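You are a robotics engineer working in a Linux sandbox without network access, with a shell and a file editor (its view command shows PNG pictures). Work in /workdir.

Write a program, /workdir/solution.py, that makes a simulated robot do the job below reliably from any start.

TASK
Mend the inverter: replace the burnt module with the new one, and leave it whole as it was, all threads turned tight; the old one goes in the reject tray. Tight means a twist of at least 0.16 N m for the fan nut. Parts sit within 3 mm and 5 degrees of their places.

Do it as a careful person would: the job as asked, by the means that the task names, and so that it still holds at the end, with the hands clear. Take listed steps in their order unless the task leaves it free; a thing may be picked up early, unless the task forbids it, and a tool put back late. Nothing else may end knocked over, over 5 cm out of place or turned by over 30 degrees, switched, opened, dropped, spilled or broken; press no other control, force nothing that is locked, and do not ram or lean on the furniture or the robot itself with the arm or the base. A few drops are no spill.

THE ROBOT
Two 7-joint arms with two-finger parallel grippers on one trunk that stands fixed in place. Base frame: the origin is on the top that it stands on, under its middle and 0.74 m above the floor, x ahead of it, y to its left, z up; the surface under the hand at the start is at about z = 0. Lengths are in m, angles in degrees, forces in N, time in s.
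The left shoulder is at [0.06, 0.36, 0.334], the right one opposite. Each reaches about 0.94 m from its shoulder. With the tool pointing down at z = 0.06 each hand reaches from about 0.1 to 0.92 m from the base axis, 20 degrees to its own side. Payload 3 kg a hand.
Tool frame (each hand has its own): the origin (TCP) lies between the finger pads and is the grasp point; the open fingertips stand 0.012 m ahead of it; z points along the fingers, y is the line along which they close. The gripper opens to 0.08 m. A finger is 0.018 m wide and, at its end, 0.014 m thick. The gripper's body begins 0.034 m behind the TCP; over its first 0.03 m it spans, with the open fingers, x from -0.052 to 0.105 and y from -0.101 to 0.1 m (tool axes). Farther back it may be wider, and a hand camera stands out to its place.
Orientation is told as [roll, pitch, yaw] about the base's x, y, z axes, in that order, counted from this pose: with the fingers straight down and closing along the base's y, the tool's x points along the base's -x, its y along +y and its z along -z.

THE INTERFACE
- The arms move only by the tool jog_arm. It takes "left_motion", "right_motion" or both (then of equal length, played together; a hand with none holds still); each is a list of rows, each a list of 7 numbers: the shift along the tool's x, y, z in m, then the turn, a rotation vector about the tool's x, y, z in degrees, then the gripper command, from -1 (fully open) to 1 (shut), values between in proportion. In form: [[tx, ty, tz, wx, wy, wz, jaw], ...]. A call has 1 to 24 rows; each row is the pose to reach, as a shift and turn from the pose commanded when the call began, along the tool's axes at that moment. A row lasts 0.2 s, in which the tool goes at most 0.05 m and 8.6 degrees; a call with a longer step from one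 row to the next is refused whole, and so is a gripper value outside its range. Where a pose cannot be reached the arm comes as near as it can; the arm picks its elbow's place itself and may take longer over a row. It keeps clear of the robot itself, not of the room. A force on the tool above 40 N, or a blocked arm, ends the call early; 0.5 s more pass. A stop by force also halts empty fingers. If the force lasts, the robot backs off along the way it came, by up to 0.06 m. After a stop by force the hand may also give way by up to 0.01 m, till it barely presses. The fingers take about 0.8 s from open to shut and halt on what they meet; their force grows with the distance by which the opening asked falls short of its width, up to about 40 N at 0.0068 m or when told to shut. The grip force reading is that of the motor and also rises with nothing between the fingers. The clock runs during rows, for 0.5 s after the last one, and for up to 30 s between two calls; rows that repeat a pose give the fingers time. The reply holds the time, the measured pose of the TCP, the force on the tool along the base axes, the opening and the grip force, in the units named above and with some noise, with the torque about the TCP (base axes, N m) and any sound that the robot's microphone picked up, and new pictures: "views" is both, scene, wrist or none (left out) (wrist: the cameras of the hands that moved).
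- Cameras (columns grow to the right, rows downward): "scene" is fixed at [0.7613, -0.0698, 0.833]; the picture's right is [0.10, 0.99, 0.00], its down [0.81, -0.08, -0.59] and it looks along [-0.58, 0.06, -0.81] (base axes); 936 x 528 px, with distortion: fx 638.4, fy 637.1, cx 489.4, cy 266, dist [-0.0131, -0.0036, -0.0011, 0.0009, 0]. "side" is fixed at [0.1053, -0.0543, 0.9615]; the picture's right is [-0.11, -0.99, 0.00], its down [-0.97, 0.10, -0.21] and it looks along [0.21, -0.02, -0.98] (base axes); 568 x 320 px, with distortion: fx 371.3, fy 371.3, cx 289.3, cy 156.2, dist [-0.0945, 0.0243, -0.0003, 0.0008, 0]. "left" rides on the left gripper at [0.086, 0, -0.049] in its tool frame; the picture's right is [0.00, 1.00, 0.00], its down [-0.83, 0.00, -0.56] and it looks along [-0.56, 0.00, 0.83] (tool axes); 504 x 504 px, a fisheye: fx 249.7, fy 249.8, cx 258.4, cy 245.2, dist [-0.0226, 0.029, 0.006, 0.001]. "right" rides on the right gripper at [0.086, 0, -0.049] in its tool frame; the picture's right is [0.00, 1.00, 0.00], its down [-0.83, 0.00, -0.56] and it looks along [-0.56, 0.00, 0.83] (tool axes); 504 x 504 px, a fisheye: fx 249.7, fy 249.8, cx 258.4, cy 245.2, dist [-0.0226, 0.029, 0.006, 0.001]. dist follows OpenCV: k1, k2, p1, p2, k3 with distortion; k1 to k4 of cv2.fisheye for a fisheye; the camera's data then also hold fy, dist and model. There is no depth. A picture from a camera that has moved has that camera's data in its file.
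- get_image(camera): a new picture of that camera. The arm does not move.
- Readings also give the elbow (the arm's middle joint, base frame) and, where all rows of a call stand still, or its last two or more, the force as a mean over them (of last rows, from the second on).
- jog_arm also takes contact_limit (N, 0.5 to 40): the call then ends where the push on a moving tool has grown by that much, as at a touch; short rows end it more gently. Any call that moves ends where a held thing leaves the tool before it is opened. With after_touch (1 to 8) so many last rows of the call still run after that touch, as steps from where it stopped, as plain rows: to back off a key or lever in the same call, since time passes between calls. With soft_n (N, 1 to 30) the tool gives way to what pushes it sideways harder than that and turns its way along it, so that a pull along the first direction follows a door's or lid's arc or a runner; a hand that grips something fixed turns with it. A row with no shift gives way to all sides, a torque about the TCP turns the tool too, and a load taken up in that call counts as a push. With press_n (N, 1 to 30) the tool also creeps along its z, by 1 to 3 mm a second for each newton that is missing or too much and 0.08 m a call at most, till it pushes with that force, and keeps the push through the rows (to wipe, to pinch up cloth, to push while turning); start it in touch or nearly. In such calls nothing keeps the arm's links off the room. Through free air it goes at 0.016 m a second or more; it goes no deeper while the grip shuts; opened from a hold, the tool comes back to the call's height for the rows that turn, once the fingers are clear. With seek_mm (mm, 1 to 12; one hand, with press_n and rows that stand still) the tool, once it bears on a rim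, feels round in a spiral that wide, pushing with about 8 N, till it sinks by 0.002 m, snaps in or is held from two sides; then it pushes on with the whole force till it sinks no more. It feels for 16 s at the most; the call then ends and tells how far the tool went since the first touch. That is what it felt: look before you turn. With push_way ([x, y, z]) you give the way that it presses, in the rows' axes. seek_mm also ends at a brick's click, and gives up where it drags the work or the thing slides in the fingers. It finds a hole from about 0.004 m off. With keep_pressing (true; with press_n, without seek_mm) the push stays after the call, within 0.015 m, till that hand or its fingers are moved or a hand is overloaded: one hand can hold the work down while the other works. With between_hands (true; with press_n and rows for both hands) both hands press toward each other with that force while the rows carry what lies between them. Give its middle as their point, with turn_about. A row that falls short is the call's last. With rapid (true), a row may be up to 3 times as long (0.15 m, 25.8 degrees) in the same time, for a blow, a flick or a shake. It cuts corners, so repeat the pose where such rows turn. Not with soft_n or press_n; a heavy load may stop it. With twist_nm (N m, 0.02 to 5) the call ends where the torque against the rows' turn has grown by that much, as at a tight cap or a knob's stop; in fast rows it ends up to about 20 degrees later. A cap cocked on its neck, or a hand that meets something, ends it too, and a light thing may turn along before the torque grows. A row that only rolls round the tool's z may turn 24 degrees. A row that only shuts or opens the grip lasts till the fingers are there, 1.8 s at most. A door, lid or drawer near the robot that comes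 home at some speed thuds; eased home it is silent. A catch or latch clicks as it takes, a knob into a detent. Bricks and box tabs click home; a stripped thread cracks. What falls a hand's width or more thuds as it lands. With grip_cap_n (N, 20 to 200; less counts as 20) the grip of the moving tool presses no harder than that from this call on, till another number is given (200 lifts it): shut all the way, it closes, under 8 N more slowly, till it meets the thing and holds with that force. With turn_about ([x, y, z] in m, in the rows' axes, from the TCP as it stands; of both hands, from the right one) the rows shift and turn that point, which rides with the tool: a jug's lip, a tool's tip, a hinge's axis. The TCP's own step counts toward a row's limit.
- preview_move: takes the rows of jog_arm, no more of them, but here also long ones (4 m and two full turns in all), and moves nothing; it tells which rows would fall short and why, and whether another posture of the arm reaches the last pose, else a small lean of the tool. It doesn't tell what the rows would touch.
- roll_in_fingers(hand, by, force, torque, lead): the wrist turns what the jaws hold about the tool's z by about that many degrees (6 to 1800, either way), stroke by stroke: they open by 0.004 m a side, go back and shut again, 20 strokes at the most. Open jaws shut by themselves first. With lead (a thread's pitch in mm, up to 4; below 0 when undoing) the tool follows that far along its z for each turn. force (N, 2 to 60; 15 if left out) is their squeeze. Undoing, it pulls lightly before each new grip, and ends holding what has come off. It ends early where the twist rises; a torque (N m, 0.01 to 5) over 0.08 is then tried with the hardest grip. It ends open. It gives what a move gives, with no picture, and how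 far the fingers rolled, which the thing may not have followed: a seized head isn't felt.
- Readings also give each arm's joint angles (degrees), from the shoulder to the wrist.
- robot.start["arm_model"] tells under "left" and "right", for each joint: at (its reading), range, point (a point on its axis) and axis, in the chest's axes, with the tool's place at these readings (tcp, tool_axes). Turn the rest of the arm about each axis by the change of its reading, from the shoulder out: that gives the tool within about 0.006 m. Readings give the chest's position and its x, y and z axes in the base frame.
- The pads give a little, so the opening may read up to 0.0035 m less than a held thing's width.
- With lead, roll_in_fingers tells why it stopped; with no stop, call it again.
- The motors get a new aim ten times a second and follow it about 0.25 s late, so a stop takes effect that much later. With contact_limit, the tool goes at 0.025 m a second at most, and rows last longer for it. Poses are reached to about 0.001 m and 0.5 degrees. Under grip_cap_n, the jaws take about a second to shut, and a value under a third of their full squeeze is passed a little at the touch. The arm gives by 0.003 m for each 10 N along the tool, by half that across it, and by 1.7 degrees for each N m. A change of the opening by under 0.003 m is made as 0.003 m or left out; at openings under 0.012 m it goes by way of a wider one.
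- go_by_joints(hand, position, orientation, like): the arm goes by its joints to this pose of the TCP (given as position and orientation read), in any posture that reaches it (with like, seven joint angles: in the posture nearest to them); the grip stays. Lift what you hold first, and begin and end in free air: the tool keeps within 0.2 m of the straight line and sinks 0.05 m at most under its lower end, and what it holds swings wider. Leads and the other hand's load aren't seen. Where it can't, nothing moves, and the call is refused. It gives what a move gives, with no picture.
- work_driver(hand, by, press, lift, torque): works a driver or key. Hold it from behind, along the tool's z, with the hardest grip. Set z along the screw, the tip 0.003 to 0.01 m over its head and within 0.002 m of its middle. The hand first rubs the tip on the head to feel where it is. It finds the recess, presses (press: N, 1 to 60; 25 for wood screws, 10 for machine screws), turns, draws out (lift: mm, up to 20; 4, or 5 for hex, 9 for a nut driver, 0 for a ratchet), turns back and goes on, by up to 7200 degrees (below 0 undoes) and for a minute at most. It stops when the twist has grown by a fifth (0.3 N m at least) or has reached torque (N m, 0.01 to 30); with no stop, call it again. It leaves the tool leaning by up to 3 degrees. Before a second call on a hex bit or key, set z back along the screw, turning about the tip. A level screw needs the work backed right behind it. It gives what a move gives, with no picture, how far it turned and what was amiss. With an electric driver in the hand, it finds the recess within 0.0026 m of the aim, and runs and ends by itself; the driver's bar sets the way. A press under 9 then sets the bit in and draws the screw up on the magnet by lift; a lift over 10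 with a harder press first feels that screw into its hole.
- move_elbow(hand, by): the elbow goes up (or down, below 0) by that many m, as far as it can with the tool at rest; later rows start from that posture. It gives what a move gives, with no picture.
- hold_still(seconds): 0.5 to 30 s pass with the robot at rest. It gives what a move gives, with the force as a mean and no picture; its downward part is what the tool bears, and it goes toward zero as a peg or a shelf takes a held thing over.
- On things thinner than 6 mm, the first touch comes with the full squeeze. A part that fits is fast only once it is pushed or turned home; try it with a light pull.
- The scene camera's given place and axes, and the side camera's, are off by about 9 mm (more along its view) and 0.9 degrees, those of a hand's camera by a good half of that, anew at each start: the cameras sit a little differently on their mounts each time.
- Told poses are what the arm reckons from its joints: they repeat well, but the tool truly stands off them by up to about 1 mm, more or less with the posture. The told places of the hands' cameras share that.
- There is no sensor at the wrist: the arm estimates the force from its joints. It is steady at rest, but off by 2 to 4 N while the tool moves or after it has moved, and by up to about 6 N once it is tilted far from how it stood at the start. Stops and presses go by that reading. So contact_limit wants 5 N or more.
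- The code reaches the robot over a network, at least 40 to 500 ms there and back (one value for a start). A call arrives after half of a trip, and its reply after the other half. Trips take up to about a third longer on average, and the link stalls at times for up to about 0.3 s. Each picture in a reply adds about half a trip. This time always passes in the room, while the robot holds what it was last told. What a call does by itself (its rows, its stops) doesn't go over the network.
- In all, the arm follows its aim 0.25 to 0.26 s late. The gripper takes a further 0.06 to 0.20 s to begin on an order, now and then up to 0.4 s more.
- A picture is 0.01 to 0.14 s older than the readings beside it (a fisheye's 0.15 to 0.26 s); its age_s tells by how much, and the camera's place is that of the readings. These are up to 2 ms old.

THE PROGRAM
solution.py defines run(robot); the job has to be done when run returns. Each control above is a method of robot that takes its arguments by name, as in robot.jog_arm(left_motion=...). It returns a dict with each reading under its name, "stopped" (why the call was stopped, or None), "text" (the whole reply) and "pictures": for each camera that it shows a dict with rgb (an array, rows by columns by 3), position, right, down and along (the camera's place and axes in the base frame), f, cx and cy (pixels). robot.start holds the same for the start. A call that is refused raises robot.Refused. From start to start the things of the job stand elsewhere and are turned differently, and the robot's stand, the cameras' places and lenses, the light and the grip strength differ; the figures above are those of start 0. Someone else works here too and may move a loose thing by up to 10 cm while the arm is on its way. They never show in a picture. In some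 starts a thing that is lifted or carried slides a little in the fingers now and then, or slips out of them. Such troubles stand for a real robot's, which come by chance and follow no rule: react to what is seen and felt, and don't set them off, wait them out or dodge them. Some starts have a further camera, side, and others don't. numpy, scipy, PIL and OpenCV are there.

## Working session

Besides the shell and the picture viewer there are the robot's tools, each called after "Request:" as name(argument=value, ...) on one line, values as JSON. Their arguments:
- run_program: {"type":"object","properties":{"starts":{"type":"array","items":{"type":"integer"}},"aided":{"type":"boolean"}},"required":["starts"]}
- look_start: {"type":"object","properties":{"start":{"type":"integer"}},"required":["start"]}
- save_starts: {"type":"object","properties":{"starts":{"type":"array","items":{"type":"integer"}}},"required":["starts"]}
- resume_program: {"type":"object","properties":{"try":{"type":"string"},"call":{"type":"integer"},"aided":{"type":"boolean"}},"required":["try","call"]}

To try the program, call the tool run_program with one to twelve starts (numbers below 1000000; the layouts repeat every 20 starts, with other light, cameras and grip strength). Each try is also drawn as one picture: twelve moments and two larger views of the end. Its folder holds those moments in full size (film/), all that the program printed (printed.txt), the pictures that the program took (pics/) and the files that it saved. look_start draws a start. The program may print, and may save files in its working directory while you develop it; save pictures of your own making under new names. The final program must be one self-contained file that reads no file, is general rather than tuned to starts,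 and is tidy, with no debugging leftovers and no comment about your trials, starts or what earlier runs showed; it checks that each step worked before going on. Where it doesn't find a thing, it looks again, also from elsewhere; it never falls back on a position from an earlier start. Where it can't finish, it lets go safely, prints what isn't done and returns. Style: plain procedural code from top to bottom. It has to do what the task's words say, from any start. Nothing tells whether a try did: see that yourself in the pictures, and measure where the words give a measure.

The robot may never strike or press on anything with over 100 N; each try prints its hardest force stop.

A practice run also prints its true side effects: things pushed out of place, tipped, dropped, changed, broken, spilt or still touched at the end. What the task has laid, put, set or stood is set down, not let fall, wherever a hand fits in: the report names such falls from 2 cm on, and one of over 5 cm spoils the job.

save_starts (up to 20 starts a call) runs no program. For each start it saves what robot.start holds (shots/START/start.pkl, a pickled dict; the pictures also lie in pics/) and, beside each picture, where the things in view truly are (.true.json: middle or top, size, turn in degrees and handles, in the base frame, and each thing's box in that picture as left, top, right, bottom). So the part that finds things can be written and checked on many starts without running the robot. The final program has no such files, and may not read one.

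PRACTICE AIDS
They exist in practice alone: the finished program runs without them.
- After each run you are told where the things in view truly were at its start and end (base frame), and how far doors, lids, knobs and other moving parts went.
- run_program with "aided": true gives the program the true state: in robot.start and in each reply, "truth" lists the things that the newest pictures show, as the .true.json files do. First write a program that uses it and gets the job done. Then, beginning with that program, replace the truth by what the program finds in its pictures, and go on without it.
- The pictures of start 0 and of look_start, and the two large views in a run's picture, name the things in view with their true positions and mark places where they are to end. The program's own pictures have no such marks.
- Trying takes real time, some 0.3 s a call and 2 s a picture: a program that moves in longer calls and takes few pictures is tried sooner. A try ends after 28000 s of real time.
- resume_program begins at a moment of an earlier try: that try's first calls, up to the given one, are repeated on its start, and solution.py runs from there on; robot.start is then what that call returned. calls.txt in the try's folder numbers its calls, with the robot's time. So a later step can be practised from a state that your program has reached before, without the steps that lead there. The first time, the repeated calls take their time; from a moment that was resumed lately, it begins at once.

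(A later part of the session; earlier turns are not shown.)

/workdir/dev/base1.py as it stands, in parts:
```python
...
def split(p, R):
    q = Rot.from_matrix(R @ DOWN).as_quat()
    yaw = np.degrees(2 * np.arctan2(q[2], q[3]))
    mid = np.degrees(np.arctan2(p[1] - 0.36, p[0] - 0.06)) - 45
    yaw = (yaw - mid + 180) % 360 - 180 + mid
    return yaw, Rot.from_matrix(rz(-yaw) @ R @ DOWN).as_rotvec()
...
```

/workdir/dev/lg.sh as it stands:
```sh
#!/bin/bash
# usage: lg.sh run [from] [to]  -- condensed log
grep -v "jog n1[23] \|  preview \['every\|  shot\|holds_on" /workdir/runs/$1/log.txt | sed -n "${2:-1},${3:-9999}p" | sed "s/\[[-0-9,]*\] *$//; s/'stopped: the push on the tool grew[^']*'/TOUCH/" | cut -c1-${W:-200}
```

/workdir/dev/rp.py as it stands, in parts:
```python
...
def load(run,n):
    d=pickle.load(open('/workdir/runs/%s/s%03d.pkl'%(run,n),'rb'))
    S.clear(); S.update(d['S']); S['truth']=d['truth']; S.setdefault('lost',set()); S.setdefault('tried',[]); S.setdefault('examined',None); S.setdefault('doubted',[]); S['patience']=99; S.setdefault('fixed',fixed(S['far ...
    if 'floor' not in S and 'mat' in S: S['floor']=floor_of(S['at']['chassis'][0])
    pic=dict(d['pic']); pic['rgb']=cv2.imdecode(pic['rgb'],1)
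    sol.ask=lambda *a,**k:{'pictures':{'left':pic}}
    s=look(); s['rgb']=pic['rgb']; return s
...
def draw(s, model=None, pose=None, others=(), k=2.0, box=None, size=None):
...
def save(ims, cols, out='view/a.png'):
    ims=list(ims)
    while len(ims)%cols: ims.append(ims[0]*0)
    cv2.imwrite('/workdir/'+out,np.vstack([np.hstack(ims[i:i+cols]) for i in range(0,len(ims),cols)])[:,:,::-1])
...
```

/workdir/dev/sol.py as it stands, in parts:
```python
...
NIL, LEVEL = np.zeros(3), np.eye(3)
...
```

View /workdir/runs/028_start42/film.png

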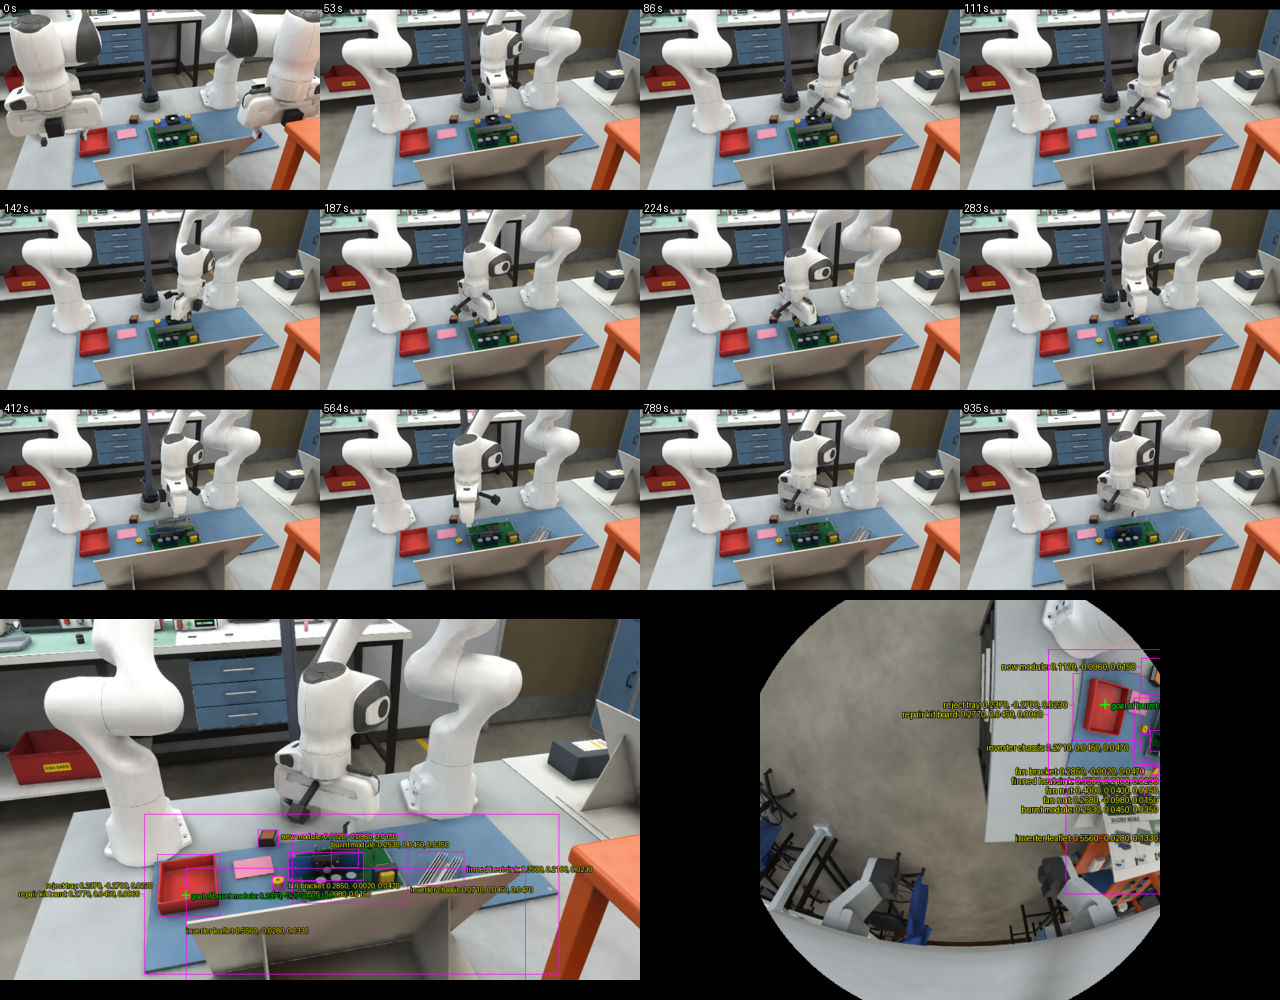

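```bash
cd /workdir; dev/lg.sh 028_start42 | sed -n '165,330p' | grep -v "see chassis\|jog n2 " | cut -c1-190; ls runs/028_start42/*.pkl | wc -l
```

```text
>> take_off ['heat sink']
176 t412 jog n6 [253.0, 43.6, 139.4] [-0.2, -0.1, -89.9] F[0.6, 1.2, 1.0] T0.08 w66.5 0.1 
  see heat sink 0.008 True [0.97, 0.97, 0.9] [253.7, 44.8, 60.7] y0.0 t0.3  0.2s
178 t416 jog n9 [254.5, 45.1, 103.1] [-0.2, 0.0, -89.9] F[-1.2, 1.8, 1.3] T0.06 w66.5 0.1 
  see heat sink 0.008 True [0.96, 0.96, 0.87] [253.8, 44.8, 60.6] y0.0 t0.1  0.2s
182 t420 jog n4 [253.9, 44.3, 92.4] [-0.2, -0.1, -89.9] F[-1.9, 0.1, 1.3] T0.19 w66.5 0.1 
183 t423 jog n11 [254.5, 44.9, 74.2] [0.6, -0.3, -89.9] F[-1.4, 0.2, 4.4] T0.1 w66.5 0.2 
184 t424 jog n1 [254.0, 45.0, 74.5] [0.4, -0.2, -89.9] F[-1.8, 0.8, 0.7] T0.02 w66.3 0.1 
185 t425 jog n1 [254.1, 44.9, 74.5] [0.4, -0.2, -89.9] F[-1.7, 1.5, 3.4] T0.05 w49.8 31.7 
186 t429 jog n15 [254.1, 45.0, 116.1] [0.4, -0.2, -89.8] F[-0.4, 0.6, -1.7] T0.14 w49.8 31.8 
187 t430 jog n3 [253.9, 45.3, 139.9] [0.4, -0.2, -89.9] F[-0.5, 0.8, -2.3] T0.01 w49.8 32.2 
>> lay_aside 
>> free_spot ['heat sink']
<< free_spot [350.0, 210.0, 23.0] y45.0 t0.0 0.1s
189 t433 jog n7 [350.7, 209.7, 139.7] [-0.1, 0.1, -45.2] F[-0.7, 0.7, -1.7] T0.05 w49.8 31.9 
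  inhand heat sink True [0.78, 0.77, 0.77, 0.77] slide [-0.1, -0.0, -2.1] [0.3, 0.4, -0.5] [350.6, 209.6, 125.6] y44.3 t0.6 
  see left nut 0.016 False [0.0, 0.0, 0.0]   0.0s
  see left nut 0.14 False [0.06, 0.0, 0.0, 0.0]   0.1s
>> free_spot ['heat sink']
<< free_spot [350.0, 210.0, 23.0] y45.0 t0.0 0.1s
>> set_down ['[350.0, 210.0, 23.0] y45.0 t0.0']
192 t438 jog n19 [349.4, 209.7, 52.7] [0.5, 0.0, -44.7] F[0.1, 1.1, -1.5] T0.09 w49.8 32.0 
194 t441 jog n1 [350.1, 209.9, 37.6] [0.4, -0.4, -44.4] F[-0.9, 1.0, 0.0] T0.28 w63.8 0.0 
195 t443 jog n4 [350.0, 209.7, 57.1] [0.4, -0.4, -44.4] F[-0.5, 1.3, 0.3] T-0.03 w63.8 0.0 
196 t445 jog n6 [350.0, 210.1, 140.2] [0.4, -0.4, -44.4] F[0.1, 1.3, 1.4] T0.14 w63.8 0.0 
  see heat sink 0.016 True [0.89, 0.89, 0.36] [350.5, 209.7, 23.4] y45.1 t0.1  0.2s
>> tidy_up 
>> search ['fan bracket']
>> examine ['fan bracket', '[0.3095, -0.0572]']
200 t448 jog n10 [310.1, -57.2, 160.1] [0.0, 0.1, 16.2] F[-0.5, 0.2, 0.8] T0.2 w63.8 0.0 
203 t453 jog n18 [309.4, -57.0, 159.9] [-0.1, -0.1, -104.5] F[-1.3, 0.1, 0.8] T0.09 w63.8 0.0 
206 t457 jog n17 [309.1, -57.5, 160.3] [-0.1, 0.2, 135.8] F[-1.9, 0.9, 0.1] T0.14 w63.8 0.0 
<< examine None | 0 60.2s
>> examine ['fan bracket', '[0.4, -0.06]']
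209 t490 go_ n0 [309.3, -57.4, 179.6] [0.1, 0.1, 135.9] F[-1.4, 1.1, -1.2] T-0.01 w63.8 0.0 
211 t492 jog n3 [349.9, -60.0, 160.9] [0.0, 0.0, 139.7] F[-1.7, 1.1, 0.2] T-0.07 w63.8 0.1 
214 t496 jog n17 [350.1, -60.2, 159.7] [0.2, 0.1, -100.4] F[-0.6, 0.2, 0.3] T0.16 w63.8 0.1 
217 t501 jog n18 [350.3, -60.3, 159.7] [0.2, -0.1, 19.6] F[0.5, 2.1, -0.4] T0.29 w63.8 0.0 
<< examine None | 0 57.9s
219 t533 jog n7 [359.3, 1.3, 330.2] [-0.4, 30.0, -0.2] F[-1.9, 1.3, -0.4] T0.02 w63.8 0.1 
  see fan bracket 0.4 False [0.44, 0.43, 0.35, 0.28]   3.4s
221 t538 jog n7 [330.4, -170.0, 299.4] [0.0, 29.9, -30.1] F[-2.0, 3.3, 0.2] T0.01 w63.8 0.1 
  see fan bracket 0.4 False [0.38, 0.35, 0.33, 0.33]   3.3s
223 t545 jog n10 [399.4, 120.5, 330.8] [0.4, 30.1, 0.4] F[-1.3, 1.3, 1.9] T-0.17 w63.8 0.0 
  see fan bracket 0.4 False [0.31, 0.26, 0.24, 0.23]   2.5s
225 t551 jog n14 [299.7, -50.6, 280.9] [0.3, 29.9, -90.1] F[-0.6, 0.8, 0.1] T0.33 w63.8 0.1 
  see fan bracket 0.4 False [0.39, 0.35, 0.28, 0.28]   3.6s
<< search False 131.2s
!! tidy_up the fan bracket is nowhere to be seen
>> withdraw 
227 t556 jog n1 [299.7, -50.4, 280.8] [0.2, 29.9, -90.0] F[-0.4, 0.9, 0.3] T0.33 w77.7 0.2 
>> take_off ['left nut']
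>> take_off ['right nut']
>> take_off ['fan bracket']
>> search ['fan bracket']
>> examine ['fan bracket', '[0.3095, -0.0572]']
229 t560 jog n16 [309.3, -57.3, 159.6] [-0.2, 0.1, 15.7] F[-1.3, 0.7, 0.1] T0.15 w77.7 0.1 
232 t564 jog n17 [309.7, -57.7, 160.1] [0.0, 0.1, -103.8] F[0.0, 0.6, -0.3] T0.15 w77.7 0.0 
235 t569 jog n18 [309.1, -56.5, 159.9] [0.1, -0.2, 135.8] F[-0.6, -0.5, 0.2] T0.12 w77.7 0.0 
<< examine [284.2, 4.3, 56.4] y176.0 t45.4 | 68.6667 58.5s
<< search True 58.5s
  found [284.2, 4.3, 56.4] y176.0 t45.4 
>> choose_grasp ['fan bracket']
<< choose_grasp [2.1, -0.0, 10.6] y0.0 t180.0 | [5.6, -0.0, 9.2] y90.0 t160.0 0.1s
  grasp [281.6, 4.5, 66.9] lean -0 roll 25 wrist 9 rel -0 stance 0
>> choose_grasp ['fan bracket']
<< choose_grasp [2.1, -0.0, 10.6] y0.0 t180.0 | [5.6, -0.0, 9.2] y90.0 t160.0 0.1s
  grasp [281.6, 4.5, 66.9] lean -0 roll 25 wrist 9 rel -0 stance 0
239 t604 jog n19 [269.3, 5.7, 146.3] [25.4, -0.3, -94.1] F[2.3, -1.0, 1.0] T0.28 w65.8 0.1 
243 t609 jog n4 [272.9, 4.9, 84.8] [25.4, -0.4, -94.0] F[0.9, -0.2, -0.6] T0.4 w65.8 0.2 
244 t612 jog n11 [281.3, 4.9, 66.8] [25.1, 0.0, -94.0] F[0.1, -0.6, -0.2] T0.41 w65.8 0.0 
245 t613 jog n1 [293.7, 1.2, 79.2] [26.8, -0.1, -93.8] F[0.2, 0.5, -0.2] T0.22 w12.0 0.0 [49,12,7,148,-85,22,43] ['stops so far: 1, the hardest at 48 N', 'stopped in row 1 (left hand): the f
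!! take_off stopped in row 1 (left hand): the force on the tool passed its limit at 48 N (the readings are from after the stop); the commanded pose is now the measured one
>> withdraw 
246 t614 jog n1 [293.6, 1.1, 79.2] [26.6, -0.2, -93.7] F[0.5, 0.3, 0.1] T0.2 w26.0 0.1 [49,12,7,148,-85,22,43] ['stops so far: 1, the hardest at 48 N']
247 t615 jog n3 [284.8, 2.0, 97.0] [26.6, -0.2, -93.7] F[1.1, -0.8, 0.2] T0.28 w26.0 0.0 [49,8,8,151,-80,22,39] ['stops so far: 1, the hardest at 48 N']
248 t617 jog n4 [285.1, 2.0, 140.4] [26.6, -0.2, -93.7] F[-0.1, 0.1, -0.5] T0.17 w26.0 0.1 [48,0,10,154,-66,23,26] ['stops so far: 1, the hardest at 48 N']
>> take_off ['fan bracket']
>> search ['fan bracket']
>> examine ['fan bracket', '[0.2842, 0.0043]']
250 t621 jog n17 [284.6, 3.8, 159.5] [-0.3, 0.2, 17.4] F[-0.6, 0.3, -1.2] T0.17 w26.0 0.1 [47,-3,11,152,2,30,74] ['stops so far: 1, the hardest at 48 N']
253 t625 jog n18 [284.1, 4.8, 160.8] [-0.2, -0.1, -102.9] F[0.1, 0.3, -0.8] T0.1 w26.0 0.0 [50,-4,8,152,1,31,-46] ['stops so far: 1, the hardest at 48 N']
256 t630 jog n17 [283.3, 4.2, 159.7] [-0.3, 0.3, 137.5] F[-0.7, 0.6, -0.1] T0.08 w26.0 0.1 [53,-3,5,153,0,30,-164] ['stops so far: 1, the hardest at 48 N']
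<< examine [283.7, 1.5, 56.3] y-5.9 t45.6 | 81.0 59.1s
<< search True 59.1s
  found [283.7, 1.5, 56.3] y-5.9 t45.6 
>> choose_grasp ['fan bracket']
<< choose_grasp [0.0, 0.0, 8.5] y0.0 t180.0 | [2.9, -0.0, 8.0] y90.0 t160.0 0.1s
  grasp [280.0, 1.8, 63.9] lean 0 roll 26 wrist 8 rel -0 stance 0
>> choose_grasp ['fan bracket']
<< choose_grasp [0.0, 0.0, 8.5] y0.0 t180.0 | [2.9, -0.0, 8.0] y90.0 t160.0 0.1s
  grasp [280.0, 1.8, 63.9] lean 0 roll 26 wrist 8 rel -0 stance 0
260 t665 jog n19 [267.3, 3.6, 140.6] [25.4, 0.1, -95.9] F[0.2, -0.9, -0.4] T0.34 w66.0 0.0 [24,-2,36,156,-63,21,22] ['stops so far: 1, the hardest at 48 N']
262 t668 jog n11 [267.8, 2.9, 90.4] [25.4, 0.1, -95.9] F[1.5, 0.6, 0.8] T0.4 w66.0 0.1 [24,10,34,152,-84,25,40] ['stops so far: 1, the hardest at 48 N']
265 t671 jog n4 [270.8, 2.7, 82.3] [25.3, 0.2, -95.9] F[1.0, 0.4, 1.1] T0.47 w66.0 0.1 [24,12,33,150,-86,26,42] ['stops so far: 1, the hardest at 48 N']
267 t675 jog n1 [293.7, -1.9, 74.5] [27.4, 0.2, -95.7] F[1.2, 0.9, 3.5] T0.2 w17.5 1.0 [25,16,31,148,-91,28,44] ['stops so far: 2, the hardest at 48 N', 'stopped in row 1 (left hand): the fo
!! take_off stopped in row 1 (left hand): the force on the tool passed its limit at 47 N (the readings are from after the stop); the commanded pose is now the measured one
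>> withdraw 
268 t676 jog n1 [293.7, -1.9, 74.4] [27.3, 0.1, -95.6] F[-0.1, 0.8, 1.3] T0.21 w31.5 0.0 [25,16,31,148,-91,28,44] ['stops so far: 2, the hardest at 48 N']
269 t677 jog n4 [284.3, -0.4, 92.0] [27.3, 0.1, -95.6] F[1.1, -0.3, 0.1] T0.18 w31.5 0.1 [24,11,33,150,-86,27,41] ['stops so far: 2, the hardest at 48 N']
270 t679 jog n4 [284.8, -1.3, 140.5] [27.3, 0.1, -95.6] F[-0.8, -0.3, 0.4] T0.23 w31.5 0.2 [23,0,35,154,-68,23,26] ['stops so far: 2, the hardest at 48 N']
>> take_off ['fan bracket']
>> search ['fan bracket']
>> examine ['fan bracket', '[0.2837, 0.0015]']
272 t683 jog n17 [283.6, 2.3, 159.3] [-0.2, 0.2, 17.2] F[0.1, 0.6, -0.3] T0.15 w31.5 0.0 [24,-4,35,152,4,31,72] ['stops so far: 2, the hardest at 48 N']
275 t688 jog n18 [283.6, 1.2, 160.2] [-0.2, 0.4, -103.3] F[0.4, 0.7, -0.3] T0.14 w31.5 0.1 [30,-3,29,152,3,32,-47] ['stops so far: 2, the hardest at 48 N']
278 t692 jog n17 [283.8, 1.0, 159.9] [0.4, 0.2, 136.9] F[-0.5, -0.6, 1.3] T0.23 w31.5 0.0 [35,-3,23,152,3,31,-167] ['stops so far: 2, the hardest at 48 N']
<< examine [282.9, 1.0, 56.2] y-8.6 t44.6 | 82.3333 61.8s
<< search True 61.8s
  found [282.9, 1.0, 56.2] y-8.6 t44.6 
>> choose_grasp ['fan bracket']
<< choose_grasp [2.1, -0.0, 10.6] y0.0 t180.0 | [5.6, -0.0, 9.3] y90.0 t160.0 0.1s
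  grasp [280.4, 1.4, 66.7] lean -0 roll 25 wrist 5 rel -0 stance 0
>> choose_grasp ['fan bracket']
<< choose_grasp [2.1, -0.0, 10.6] y0.0 t180.0 | [5.6, -0.0, 9.3] y90.0 t160.0 0.1s
  grasp [280.4, 1.4, 66.7] lean -0 roll 25 wrist 5 rel -0 stance 0
282 t727 jog n18 [268.1, 3.8, 140.0] [24.6, 0.1, -98.3] F[1.3, -0.9, 0.8] T0.29 w66.5 0.0 [-19,-18,84,161,-25,8,-8] ['stops so far: 2, the hardest at 48 N']
284 t730 jog n11 [267.7, 3.4, 95.0] [24.6, 0.1, -98.4] F[0.5, 0.6, 0.4] T0.36 w66.5 0.1 [-44,-23,110,160,-24,0,-4] ['stops so far: 2, the hardest at 48 N']
288 t734 jog n4 [271.7, 3.0, 84.4] [24.4, -0.1, -98.5] F[-0.1, -0.2, 0.2] T0.25 w66.5 0.0 [-49,-25,115,159,-24,-3,-4] ['stops so far: 2, the hardest at 48 N']
289 t736 jog n11 [280.9, 1.1, 66.6] [24.9, -0.2, -98.5] F[-0.4, 0.6, 1.0] T0.26 w66.5 0.0 [-56,-29,121,158,-24,-6,-4] ['stops so far: 2, the hardest at 48 N']
290 t738 jog n1 [289.9, -3.7, 77.0] [26.0, -0.8, -98.6] F[0.4, 0.6, 1.4] T0.21 w18.2 0.1 [-55,-28,119,157,-24,-6,-4] ['stops so far: 3, the hardest at 48 N', 'stopped in row 1 (left hand): t
!! take_off stopped in row 1 (left hand): the force on the tool passed its limit at 48 N (the readings are from after the stop); the commanded pose is now the measured one
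>> withdraw 
291 t739 jog n1 [290.0, -3.9, 77.4] [25.9, -1.0, -98.5] F[0.4, 0.4, 1.6] T0.37 w32.3 0.0 [-55,-28,119,157,-24,-6,-4] ['stops so far: 3, the hardest at 48 N']
292 t740 jog n3 [281.8, -2.1, 95.1] [25.9, -1.0, -98.4] F[1.7, 1.5, 0.1] T0.07 w32.3 0.1 [-47,-25,112,159,-24,-3,-5] ['stops so far: 3, the hardest at 48 N']
293 t741 jog n4 [281.8, -2.6, 139.7] [25.9, -1.0, -98.5] F[1.7, -0.7, 0.3] T0.16 w32.3 0.1 [-26,-19,89,160,-25,6,-8] ['stops so far: 3, the hardest at 48 N']
>> take_off ['fan bracket']
>> search ['fan bracket']
>> examine ['fan bracket', '[0.2829, 0.001]']
294 t743 jog n5 [300.1, -2.5, 180.5] [-0.2, 0.0, -97.9] F[1.3, 1.6, -0.1] T0.06 w32.3 0.0 [8,-6,50,149,8,36,-48] ['stops so far: 3, the hardest at 48 N']
295 t745 go_ n0 [300.3, -2.5, 179.5] [0.0, 0.0, -98.0] F[0.5, 0.4, 0.3] T0.27 w32.3 0.1 [56,-4,1,149,0,35,-42] ['stops so far: 3, the hardest at 48 N']
297 t749 jog n17 [282.7, 0.8, 160.6] [-0.1, 0.2, 17.0] F[0.9, 0.3, 0.2] T0.22 w32.3 0.1 [50,-3,9,152,1,31,74] ['stops so far: 3, the hardest at 48 N']
300 t754 jog n18 [282.9, 1.4, 159.6] [-0.1, 0.1, -103.2] F[0.3, 2.1, 0.3] T0.06 w32.3 0.1 [52,-3,6,152,1,31,-45] ['stops so far: 3, the hardest at 48 N']
303 t758 jog n17 [282.7, 1.2, 159.9] [0.0, 0.2, 136.8] F[-0.7, 1.0, 1.1] T0.11 w32.3 0.1 [54,-3,4,152,0,31,-165] ['stops so far: 3, the hardest at 48 N']
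<< examine [293.9, -2.0, 46.0] y-5.9 t135.0 | 111.6667 61.6s
<< search True 61.6s
  found [293.9, -2.0, 46.0] y-5.9 t135.0 
>> take_off ['heat sink']
>> search ['heat sink']
>> examine ['heat sink', '[0.3505, 0.2097]']
306 t791 jog n8 [361.7, 203.1, 161.3] [-0.3, 0.1, 167.6] F[-1.1, 0.3, 0.1] T0.11 w32.3 0.0 [35,-17,-9,167,-6,30,-161] ['stops so far: 3, the hardest at 48 N']
309 t795 jog n17 [362.0, 203.6, 159.8] [-0.5, -0.1, -72.5] F[0.2, 0.4, 0.1] T-0.07 w32.3 0.1 [18,-16,10,166,7,30,-50] ['stops so far: 3, the hardest at 48 N']
312 t800 jog n18 [362.0, 203.8, 159.6] [0.1, -0.3, 47.9] F[-0.6, 0.6, -0.3] T0.1 w32.3 0.0 [0,-18,32,166,19,31,62] ['stops so far: 3, the hardest at 48 N']
<< examine [350.5, 209.6, 22.9] y45.1 t0.1 | 300.6667 3.2s
<< search True 3.2s
  found [350.5, 209.6, 22.9] y45.1 t0.1 
>> tidy_up 
>> choose_grasp ['fan bracket']
<< choose_grasp [4.2, -2.2, -12.5] y-90.0 t14.9 | [8.2, -2.2, -10.3] y-92.7 t24.8 0.1s
  grasp [292.7, 0.3, 59.0] lean -15 roll 25 wrist 3 rel 165 stance 117
315 t808 jog n21 [280.6, 8.9, 140.3] [25.6, -13.6, -102.5] F[1.4, -0.1, 0.0] T0.16 w66.3 0.1 [-39,-26,90,162,-57,-20,18] ['stops so far: 3, the hardest at 48 N']
  see fan bracket 0.016 True [0.97] [294.4, -3.3, 44.7] y173.9 t135.4  0.0s
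  see fan bracket 0.016 True [0.88] [294.0, -2.5, 46.1] y173.6 t135.1  0.0s
322 t816 jog n4 [285.5, 6.5, 77.8] [25.6, -13.6, -102.4] F[1.5, 0.1, 1.4] T0.15 w66.3 0.2 [-58,-39,114,160,-39,-33,10] ['stops so far: 3, the hardest at 48 N']
324 t825 jog n1 [293.7, -2.2, 65.9] [25.6, -14.3, -102.3] F[4.3, -1.6, 22.2] T0.1 w32.3 32.5 [-66,-36,124,159,-29,-32,1] ['stops so far: 3, the hardest at 48 N']
84
```

```bash
cd /workdir; for s in 37 40; do dev/lg.sh 028_start$s | grep -B16 -A10 -m1 "passed its limit" | cut -c1-200; echo; done; dev/lg.sh 028_start36 | grep -B12 -A14 -m1 "shifted" | cut -c1-200
```

```text
395 t709 jog n2 [254.3, 7.3, 125.7] [0.3, 0.3, 33.7] F[1.2, 1.7, -0.4] T0.04 w34.0 0.0 
396 t710 jog n2 [255.2, 8.0, 126.8] [0.0, -0.1, 33.6] F[2.2, 0.7, -0.2] T-0.02 w34.0 0.0 
397 t712 jog n4 [254.1, 7.9, 116.0] [0.1, -0.1, 34.1] F[1.1, 1.5, -0.7] T-0.02 w34.0 0.0 
399 t717 jog n1 [254.1, 8.0, 96.1] [0.2, -0.2, 33.7] F[0.2, 2.7, 1.0] T0.01 w21.9 34.4 
401 t722 jog n1 [253.6, 8.3, 95.2] [0.5, 0.0, 113.1] F[1.0, 0.5, -0.4] T0.01 w34.8 0.1 
403 t726 jog n1 [254.6, 8.2, 95.3] [0.1, -0.1, 33.6] F[-0.2, 3.7, 1.3] T0.06 w22.7 34.7 
405 t731 jog n1 [254.6, 7.6, 94.8] [0.1, -0.1, 113.7] F[1.7, 1.2, 0.6] T-0.06 w34.8 0.1 
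407 t736 jog n1 [254.3, 8.0, 94.4] [-0.1, 0.0, 33.5] F[-1.5, 5.0, 1.2] T-0.05 w22.7 34.1 
409 t740 jog n1 [254.6, 7.4, 93.8] [0.0, 0.0, 113.7] F[1.0, 0.7, -0.7] T0.03 w34.6 0.2 
411 t745 jog n1 [254.4, 8.2, 94.0] [0.0, 0.0, 33.7] F[-0.4, 3.1, 0.1] T0.02 w23.2 33.5 
413 t750 jog n1 [254.8, 7.2, 93.5] [0.0, -0.1, 113.6] F[1.2, 1.1, 0.4] T0.01 w34.3 0.0 
415 t754 jog n1 [254.6, 8.4, 93.2] [0.0, -0.3, 33.4] F[0.4, 2.9, 1.0] T-0.07 w23.2 34.0 
417 t759 jog n1 [253.0, 8.7, 92.6] [0.0, -0.2, 113.1] F[0.9, 2.0, -1.7] T-0.01 w34.0 0.0 
419 t764 jog n1 [253.9, 8.2, 93.2] [0.0, -0.2, 33.5] F[0.1, 3.7, 1.3] T-0.09 w21.6 34.5 
421 t768 jog n1 [253.9, 8.5, 92.7] [0.0, -0.2, 113.6] F[-0.1, 1.2, -10.8] T-0.02 w21.6 34.2 
422 t769 jog n1 [254.1, 8.7, 92.7] [0.0, -0.1, 113.6] F[-1.5, 4.0, 1.2] T0.0 w21.6 34.5 [6,10,50,155,-24,20,-168] ['stops so far: 1, the hardest at 40 N', 'stopped in row 1 (left hand): the force on t
!! run_down stopped in row 1 (left hand): the force on the tool passed its limit at 40 N (the readings are from after the stop); the commanded pose is now the measured one
>> withdraw 
423 t771 jog n1 [254.2, 8.6, 92.7] [0.1, 0.0, 113.6] F[0.7, 0.5, 1.1] T-0.03 w35.6 0.0 [6,10,50,155,-24,20,-168] ['stops so far: 1, the hardest at 40 N']
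424 t772 jog n4 [254.0, 8.6, 112.1] [0.1, -0.1, 113.7] F[1.2, 0.8, 1.2] T-0.17 w35.6 0.0 [0,5,58,156,-11,22,-178] ['stops so far: 1, the hardest at 40 N']
425 t774 jog n3 [253.9, 8.5, 140.8] [0.1, 0.0, 113.6] F[0.0, 1.0, 0.3] T-0.08 w35.6 0.1 [1,-6,62,156,11,27,-193] ['stops so far: 1, the hardest at 40 N']
>> run_down ['left nut']
426 t775 jog n3 [300.4, 8.8, 179.7] [0.1, -0.1, 113.6] F[1.6, 0.0, -0.6] T-0.01 w35.6 0.1 [1,-9,56,151,14,36,-201] ['stops so far: 1, the hardest at 40 N']
427 t778 go_ n0 [300.2, 8.7, 180.0] [0.3, -0.1, 113.7] F[0.3, 0.5, 0.1] T0.11 w35.6 0.0 [68,-6,-12,151,-2,35,-190] ['stops so far: 1, the hardest at 40 N']
428 t784 jog n24 [271.2, 8.5, 154.0] [0.6, 0.1, -69.5] F[0.7, 0.9, 0.0] T0.01 w35.6 0.0 [56,-4,4,154,-1,30,-10] ['stops so far: 1, the hardest at 40 N']
429 t788 jog n15 [254.4, 7.5, 140.8] [-0.1, 0.4, 34.1] F[-0.3, 0.0, -1.3] T0.04 w35.6 0.0 [50,-3,11,156,2,27,94] ['stops so far: 1, the hardest at 40 N']
  see chassis 0.016 True [0.89] [253.9, -53.9, -0.1] y-0.4 t0.1  0.0s

309 t636 jog n7 [210.7, 49.0, 139.6] [-0.2, 0.3, 0.0] F[0.7, 0.7, -0.4] T0.2 w21.5 33.9 
>> line_up ['left nut', '0.011', '[0.0, 0.0]', '48.9555']
310 t639 jog n8 [303.3, 107.5, 140.3] [-0.1, 0.0, 48.8] F[0.7, 0.6, -0.9] T0.2 w21.5 33.7 
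  inhand left nut True [0.72, 0.72, 0.72, 0.69] slide [0.0, 0.0, 0.2] [0.0, 0.0, 0.0] [303.3, 107.5, 133.0] y138.8 t0.1 
  see chassis 0.016 True [0.97] [302.8, 45.5, -0.0] y-0.5 t0.0  0.0s
312 t642 jog n9 [303.6, 107.4, 103.8] [-0.1, 0.0, 48.8] F[0.2, 0.8, -0.2] T0.26 w21.5 33.9 
313 t644 jog n2 [303.7, 107.3, 103.9] [-0.1, 0.0, 49.3] F[0.4, 0.8, -0.3] T0.33 w21.5 33.1 
314 t645 jog n2 [303.6, 107.4, 102.4] [-0.1, 0.0, 48.8] F[-0.3, 1.1, -0.6] T0.28 w21.5 33.5 
315 t646 jog n2 [303.3, 107.3, 103.2] [0.6, 0.0, 48.8] F[-1.5, 1.1, -0.2] T0.17 w21.5 33.3 
  inhand left nut True [0.81, 0.81, 0.81, 0.81] slide [0.0, 0.0, 0.2] [0.0, 0.0, 0.0] [303.2, 107.4, 95.9] y138.8 t0.6 
  see chassis 0.016 True [0.94] [302.9, 45.3, 0.2] y-0.5 t0.1  0.0s
317 t648 jog n2 [303.7, 107.8, 103.6] [-0.1, 0.0, 48.8] F[-1.9, 0.8, 0.3] T0.16 w21.5 33.6 
318 t650 jog n2 [303.6, 107.9, 103.4] [-0.1, 0.0, 49.3] F[-1.6, 0.6, 0.6] T0.11 w21.5 33.4 
319 t651 jog n2 [303.6, 106.7, 103.4] [-0.1, 0.0, 48.8] F[-1.2, 0.5, 0.5] T0.14 w21.5 34.2 
320 t653 jog n6 [302.9, 107.2, 97.0] [-0.1, 0.0, 48.8] F[-0.1, -1.0, -4.7] T0.1 w21.5 33.0 [-12,-1,59,165,5,16,92] ["stopped in row 5 (left hand): the force on the tool changed by as much as was asked
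321 t654 jog n1 [303.3, 107.0, 97.0] [-0.1, 0.0, 48.8] F[-1.0, 0.6, 1.8] T0.07 w21.5 33.7 
!! start_nut stopped in row 3 (left hand): the force on the tool passed its limit at 40 N (the readings are from after the stop); the commanded pose is now the measured one
!! run_down stopped in row 3 (left hand): the force on the tool passed its limit at 40 N (the readings are from after the stop); the commanded pose is now the measured one
>> withdraw 
323 t658 jog n10 [303.2, 107.0, 139.9] [0.0, 0.1, 31.0] F[-1.0, 0.5, -1.6] T0.13 w21.5 34.0 [1,-15,51,164,26,28,59] ['stops so far: 1, the hardest at 40 N']
>> lay_aside 
>> free_spot ['left nut']
<< free_spot [210.0, 50.0, 15.0] y90.0 t0.0 0.1s
325 t661 jog n6 [209.3, 50.2, 139.8] [0.2, -0.1, 0.0] F[0.2, 1.2, -0.7] T0.19 w21.5 33.0 [18,-17,54,165,29,28,44] ['stops so far: 1, the hardest at 40 N']
  inhand left nut True [0.78, 0.78, 0.75, 0.75] slide [0.0, 0.0, 0.1] [0.0, 0.0, 0.0] [209.3, 50.2, 132.4] y90.0 t0.2 
  see right nut 0.016 True [0.96, 0.96, 0.22] [209.8, -19.9, 13.9] y89.5 t0.0  0.1s
>> free_spot ['left nut']

  see new module 0.016 True [0.92, 0.92, 0.92] [215.3, -83.7, 14.8] y0.1 t18.0  0.1s
198 t447 jog n2 [216.0, -83.5, 58.3] [-0.3, -0.3, -90.0] F[-1.5, 0.3, 0.6] T-0.21 w52.2 0.0 
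199 t449 jog n2 [215.0, -83.2, 58.3] [-0.3, -0.4, -89.5] F[-1.6, 0.3, -0.1] T-0.22 w52.2 0.0 
200 t450 jog n2 [215.2, -82.9, 59.2] [-0.5, -0.8, -90.0] F[-0.7, 0.0, -0.6] T-0.12 w52.2 0.0 
201 t452 jog n4 [215.4, -83.5, 48.7] [0.1, -0.5, -89.5] F[-1.1, -0.9, -0.5] T-0.06 w52.2 0.0 
202 t455 jog n11 [215.8, -83.5, 28.5] [-0.3, -0.3, -90.0] F[-1.8, 0.6, 0.1] T-0.27 w52.2 0.2 
203 t457 jog n1 [215.8, -83.4, 28.6] [-0.3, -0.3, -90.0] F[-1.8, 1.0, -0.1] T-0.28 w37.5 32.1 
204 t459 jog n5 [215.7, -83.2, 41.1] [-0.3, -0.3, -90.0] F[-1.5, 0.4, -2.3] T-0.19 w37.5 31.7 
205 t461 jog n6 [215.1, -82.6, 140.0] [-0.3, -0.3, -90.0] F[-2.6, 0.1, -1.2] T-0.07 w37.5 31.5 
>> line_up ['new module', '0.014', '[0.0, 0.0]', 'None']
206 t463 jog n6 [354.4, -5.4, 140.0] [0.3, -0.2, -89.7] F[-2.6, 0.5, -0.1] T0.05 w37.5 32.3 
  inhand new module False [0.32, 0.31, 0.29, 0.29] slide [0.0, 0.0, 0.0] [0.0, 0.0, 0.0] [354.5, -5.4, 126.0] y0.3 t0.4 
!! line_up the new module has shifted in the fingers
!! fit_part the new module has shifted in the fingers
>> withdraw 
208 t466 jog n2 [354.2, -5.6, 140.0] [0.2, -0.2, -89.7] F[-2.6, 0.4, -0.1] T0.09 w37.5 31.6 
>> lay_aside 
>> free_spot ['new module']
<< free_spot [440.0, 140.0, 18.0] y0.0 t0.0 1.2s
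210 t469 jog n6 [439.3, 140.3, 139.5] [-0.3, -0.1, -89.8] F[-2.1, -0.2, -1.0] T-0.03 w37.5 31.6 
  inhand new module False [0.36, 0.35, 0.35, 0.34] slide [0.0, 0.0, 0.0] [0.0, 0.0, 0.0] [439.2, 140.3, 125.5] y0.2 t0.3 
  see heat sink 0.016 True [0.96, 0.96, 0.9] [350.2, 189.4, 23.5] y-0.2 t0.3  0.2s
  see right nut 0.016 True [0.9, 0.9, 0.88] [258.4, 57.5, 13.8] y90.1 t0.1  0.0s
>> free_spot ['new module']
<< free_spot [440.0, 140.0, 18.0] y0.0 t0.0 0.1s
>> set_down ['[440.0, 140.0, 18.0] y0.0 t0.0']
213 t476 jog n20 [440.9, 139.8, 47.0] [0.2, 0.1, -90.3] F[-0.1, 0.2, -1.1] T-0.01 w37.5 31.9 
```

```bash
cd /workdir; cat dev/t19.py; cat dev/h_drop2.py; cat dev/t20.py dev/t23.py; python dev/t19.py 2>&1 | cut -c1-220 | head -70
```

```text
# list drops with the following examine
from rp import *
import re
ims=[]
for run in sys.argv[1:]:
    L=open('/workdir/runs/%s/log.txt'%run).read().split('\n'); armed=None
    for i,l in enumerate(L):
        if l.startswith('!!') and ('slipped' in l or 'left the tool' in l) and not armed:
            name=[n for n in MODELS if n in l or n in ' '.join(L[i:i+6])]; armed=name[0] if name else '?'
        if armed and l.startswith('>> examine'):
            name=l.split("'")[1]; ns=[]; j=i
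            while not L[j].startswith(('<< examine','!! examine')):
                if L[j].startswith('  shot'): ns.append(int(L[j].split()[1]))
                j+=1
            s=load(run,ns[-1]); tn={'heat sink': 'finned heat sink', 'left nut': 'fan nut', 'right nut': 'fan nut'}.get(name,name)
            print(run,name,ns,l[-18:],L[j][11:],[(t['centre'],t['yaw'],t['tilt']) for t in truth(tn) if 'centre' in t]); armed=None

_jog = jog
_D = {'n': 0, 'rng': None}
_P = {'heat sink': .10, 'fan bracket': .14, 'new module': .16, 'burnt module': .16, 'left nut': .09, 'right nut': .09}
def jog(rows, **options):
    if _D['rng'] is None:
        st = S['robot'].start; _D['rng'] = np.random.default_rng(int(abs(st['left_position'][0] * 1e4 + st['right_position'][1] * 1e5)) + SEED)
    rng = _D['rng']
    if S['held'] and _D['n'] < 4 and np.linalg.norm(rows[-1][:3]) > 0.03 and width() > 0.015 and rng.random() < _P[S['held']] * (1.6 if abs(rows[-1][2]) < .02 else .7):
        _D['n'] += 1
        _jog(rows[:rng.integers(1, len(rows) + 1)], **options)
        _w('DROP', S['held'], _p(where(S['held']))); print('DROP', S['held'])
        S['reading'] = ask('jog_arm', left_motion=[[0, 0, 0, 0, 0, 0, 1 - min(.08, width() + .008) / .04]] * 2)
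        return _jog([[0, 0, 0, 0, 0, 0, 1]])
    return _jog(rows, **options)
from rp import *
CASES=[('026_start2',30,'heat sink',(.3501,.2095),(.35,.208,.023),0),('026_start15',34,'heat sink',(.3314,.1417),(.323,.147,.05),28),('026_start18',29,'heat sink',(.3098,.0267),(.334,.01,.061),42),
('026_start13',26,'burnt module',(.3387,-.2407),(.319,-.252,.022),180),('026_start12',16,'fan bracket',(.3836,-.011),(.398,-.023,.047),130),('026_start5',16,'fan bracket',(.3845,-.0611),(.393,-.072,.046),137),
('026_start4',16,'fan bracket',(.3356,-.0106),(.342,-.044,.047),90),
('027_start27',37,'new module',(.3905,.0573),(.361,.039,.047),90),('027_start26',26,'burnt module',(.2529,.044),(.254,.044,.036),0)]
if __name__=='__main__':
  sol.POW[:]=eval(sys.argv[2])
  for run,n,name,place,p,tilt in [CASES[int(k)] for k in sys.argv[1]]:
    shots=[load(run,n+k) for k in range(3)]; model=MODELS[name]; others=boxes_except(name); t0=time.time()
    st=candidates(shots,model,np.r_[place,.007],.07,40,True); print(run,name,'%.0fs'%(time.time()-t0))
    for k,s in enumerate(st[:6]):
        t0=time.time(); f=fit(shots,model,s,np.array([.005,.005,.005,15,15,15]),others,.005)
        print('  ',((s[0]-p)*1e3).round(),Rot.from_matrix(s[1]).as_euler('ZXY',degrees=True).round(),'->',((f[0][0]-p)*1e3).round(),Rot.from_matrix(f[0][1]).as_euler('ZXY',degrees=True).round(),round(f[1],2),f[2]//3,'%.2fs'%(time.time()-t0), round(gap([(s[0], LEVEL, NIL)], others),3))
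from t20 import *
sol.straighten=lambda:None
for run,n,name,place,p,tilt in [CASES[int(k)] for k in sys.argv[1]]:
    shots=[load(run,n+k) for k in range(3)]; it=iter(shots); sol.look_from=lambda v:next(it)
    t0=time.time(); pose,sup=examine(name,np.array(place))
    out=''
    if pose:
        S['at'][name]=pose; S['lost'].discard(name); S['tried']=[]; ch=choose_grasp(name); out='none'
        if ch:
            g,a=ch; goal=compose(where(name),a); M=goal[1]@DOWN
            out='lean %.0f roll %.0f wrist %.0f rel %.0f tcp z %.1f stance %.0f room %.1f'%(lean_of(M),np.degrees(np.arcsin(M[2,1])),wrist_turn(goal),lean_of(g[1]@DOWN),goal[0][2]*1e3,tilt_of(stance(g)),1e3*gap(placed(hand_blocks(opening_for(MODELS[name],g)),goal),obstacles(name)))
    print(run,name,tilt,pose and np.round((pose[0]-p)*1e3),pose and Rot.from_matrix(pose[1]).as_euler('ZXY',degrees=True).round(),round(sup),'%.0fs'%(time.time()-t0),out,flush=True)
```

```bash
cd /workdir; grep -h "DROP heat\|DROP fan" -c runs/026_*/log.txt | tr '\n' ' '; for f in runs/02[2-8]_*/log.txt; do python - "$f" <<'E'
import sys,re
L=open(sys.argv[1]).read().split('\n')
for i,l in enumerate(L):
    if (l.startswith('DROP') or l.startswith('!! lay_aside') or l.startswith('!! line_up') or l.startswith('!! take_off') or l.startswith('!! fit_part')) and ('heat sink' in l or 'bracket' in l) and ('DROP' in l or 'slipped' in l):
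        if any('slipped' in m or 'DROP' in m for m in L[max(0,i-3):i]): continue
        nxt=[m for m in L[i:i+60] if m.startswith(('<< examine','  found','  see fan','  see heat'))][:2]
        print(sys.argv[1][5:-8], l[:70], '|', L[i-1][:50] if 'DROP' not in l else '', [m[:110] for m in nxt])
E
done
```

```text
4 1 1 1 0 2 2 1 1 1 0 0 026_start1 DROP heat sink [350.3, 139.0, 92.1] y-0.1 t0.1 |  ['<< examine [350.4, 139.4, 22.7] y-0.1 t0.1 | 300.3333 47.9s', '  found [350.4, 139.4, 22.7] y-0.1 t0.1 err [0.4, -0.6, -0.3] yaw 0.0 tilt 0']
026_start1 DROP fan bracket [460.8, -250.3, 113.8] y-0.1 t0.4 |  ['<< examine [460.7, -249.6, 16.4] y0.0 t0.4 | 200.0 41.9s', '  found [460.7, -249.6, 16.4] y0.0 t0.4 err [-0.3, -0.6, -0.6] yaw 0.0 tilt 0']
026_start1 DROP fan bracket [399.2, -137.9, 131.3] y0.3 t0.3 |  ['<< examine [393.7, -139.1, 62.2] y-172.0 t51.2 | 145.3333 45.4s', '  found [393.7, -139.1, 62.2] y-172.0 t51.2 err [-0.3, -0.1, 0.2] yaw -3.0 tilt 51']
026_start1 DROP fan bracket [459.0, -250.6, 131.8] y0.1 t0.3 |  ['<< examine [459.2, -249.9, 16.5] y0.2 t0.4 | 205.0 43.2s', '  found [459.2, -249.9, 16.5] y0.2 t0.4 err [0.2, 0.1, -0.5] yaw 180.0 tilt 0']
026_start12 DROP fan bracket [383.7, -11.2, 130.8] y0.2 t0.3 |  ['<< examine [387.1, -23.6, 56.2] y2.5 t50.1 | 47.3333 58.3s', '  found [387.1, -23.6, 56.2] y2.5 t50.1 err [-10.9, -0.6, 9.2] yaw 2.0 tilt 130']
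026_start13 DROP heat sink [351.7, 45.4, 127.5] y-0.4 t0.3 |  ['<< examine [353.9, 45.9, 60.0] y-0.3 t0.2 | 264.3333 29.6s', '  found [353.9, 45.9, 60.0] y-0.3 t0.2 err [-0.1, -0.1, -0.0] yaw 0.0 tilt 0']
026_start15 DROP heat sink [331.2, 141.5, 127.6] y-0.3 t0.3 |  ['<< examine [342.3, 133.0, 51.8] y-174.7 t106.1 | 16.0 44.0s', '<< examine [338.7, 150.9, 55.6] y-177.4 t113.4 | 18.0 35.1s']
026_start18 DROP fan bracket [400.2, -170.1, 71.7] y-45.4 t0.2 |  ['<< examine [400.5, -169.4, 17.1] y134.5 t0.4 | 190.6667 75.9s', '  found [400.5, -169.4, 17.1] y134.5 t0.4 err [0.5, -0.4, 0.1] yaw -45.0 tilt 0']
026_start18 DROP heat sink [309.9, 26.8, 127.9] y-0.3 t0.1 |  ['<< examine [329.9, -0.7, 62.0] y156.8 t117.3 | 9.0 40.8s', '<< examine [325.0, 8.0, 69.8] y150.9 t110.9 | 14.3333 33.7s']
026_start19 DROP fan bracket [304.6, -89.7, 131.5] y0.6 t0.3 |  ['<< examine [293.6, -87.3, 44.6] y1.9 t41.4 | 162.0 74.2s', '  found [293.6, -87.3, 44.6] y1.9 t41.4 err [-0.4, -0.3, -0.4] yaw 1.0 tilt 41']
026_start19 DROP fan bracket [320.6, -167.3, 129.1] y-56.6 t14.6 |  ['<< examine [323.0, -171.5, 16.6] y123.1 t0.4 | 197.6667 47.2s', '  found [323.0, -171.5, 16.6] y123.1 t0.4 err [-0.0, -0.5, -0.4] yaw -58.0 tilt 0']
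026_start2 DROP heat sink [350.1, 210.0, 128.3] y45.0 t0.1 |  ['<< examine None | 0 35.0s', '<< examine None | 0 32.3s']
026_start4 DROP fan bracket [335.5, -10.1, 131.2] y-15.5 t0.1 |  ['<< examine [342.2, -44.0, 46.6] y167.8 t90.0 | 110.0 55.8s', '  found [342.2, -44.0, 46.6] y167.8 t90.0 err [0.2, -0.0, -0.4] yaw -12.0 tilt 90']
026_start5 DROP fan bracket [384.9, -61.4, 132.0] y0.3 t0.3 |  ['<< examine [383.9, -71.0, 56.3] y175.2 t43.6 | 77.6667 62.1s', '  found [383.9, -71.0, 56.3] y175.2 t43.6 err [-9.1, 1.0, 10.3] yaw -5.0 tilt 137']
028_start42 !! lay_aside the fan bracket has slipped out of the fingers | 148 t299 jog n8 [309.5, -57.2, 140.5] [-0.1, 0.2,  ['<< examine None | 0 54.5s', '<< examine None | 0 57.8s']
```

```bash
cd /workdir; cat > dev/t27.py <<'E'
from rp import *
import re
L=open('/workdir/runs/028_start42/log.txt').read().split('\n')
ex=[]; 
for i,l in enumerate(L):
    if l.startswith('>> examine') and 'bracket' in l:
        ns=[int(m.split()[1]) for m in L[i:i+25] if m.startswith('  shot')][:3]; ex.append(ns); print(l,ns)
ims=[]
for ns in (ex[0],ex[4],ex[7]):
    for n in ns:
        s=load('028_start42',n); ims.append(draw(s,None,(np.array([.284,.004,.05]),LEVEL),size=280,k=2))
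save(ims,3)
E
python dev/t27.py
```

```text
>> examine ['fan bracket', '[0.3095, -0.0572]'] [17, 18, 19]
>> examine ['fan bracket', '[0.4, -0.06]'] [20, 21, 22]
>> examine ['fan bracket', '[0.3095, -0.0572]'] [32, 33, 34]
>> examine ['fan bracket', '[0.4, -0.06]'] [35, 36, 37]
>> examine ['fan bracket', '[0.3095, -0.0572]'] [42, 43, 44]
>> examine ['fan bracket', '[0.2842, 0.0043]'] [47, 48, 49]
>> examine ['fan bracket', '[0.2837, 0.0015]'] [52, 53, 54]
>> examine ['fan bracket', '[0.2829, 0.001]'] [57, 58, 59]
>> examine ['fan bracket', '[0.294, -0.0025]'] [66, 67, 68]
>> examine ['fan bracket', '[0.2854, -0.0025]'] [70, 71, 72]
>> examine ['fan bracket', '[0.2854, -0.0025]'] [74, 75, 76]
>> examine ['fan bracket', '[0.2854, -0.0024]'] [78, 79, 80]
>> examine ['fan bracket', '[0.2853, -0.0023]'] [82, 83, 84]
```

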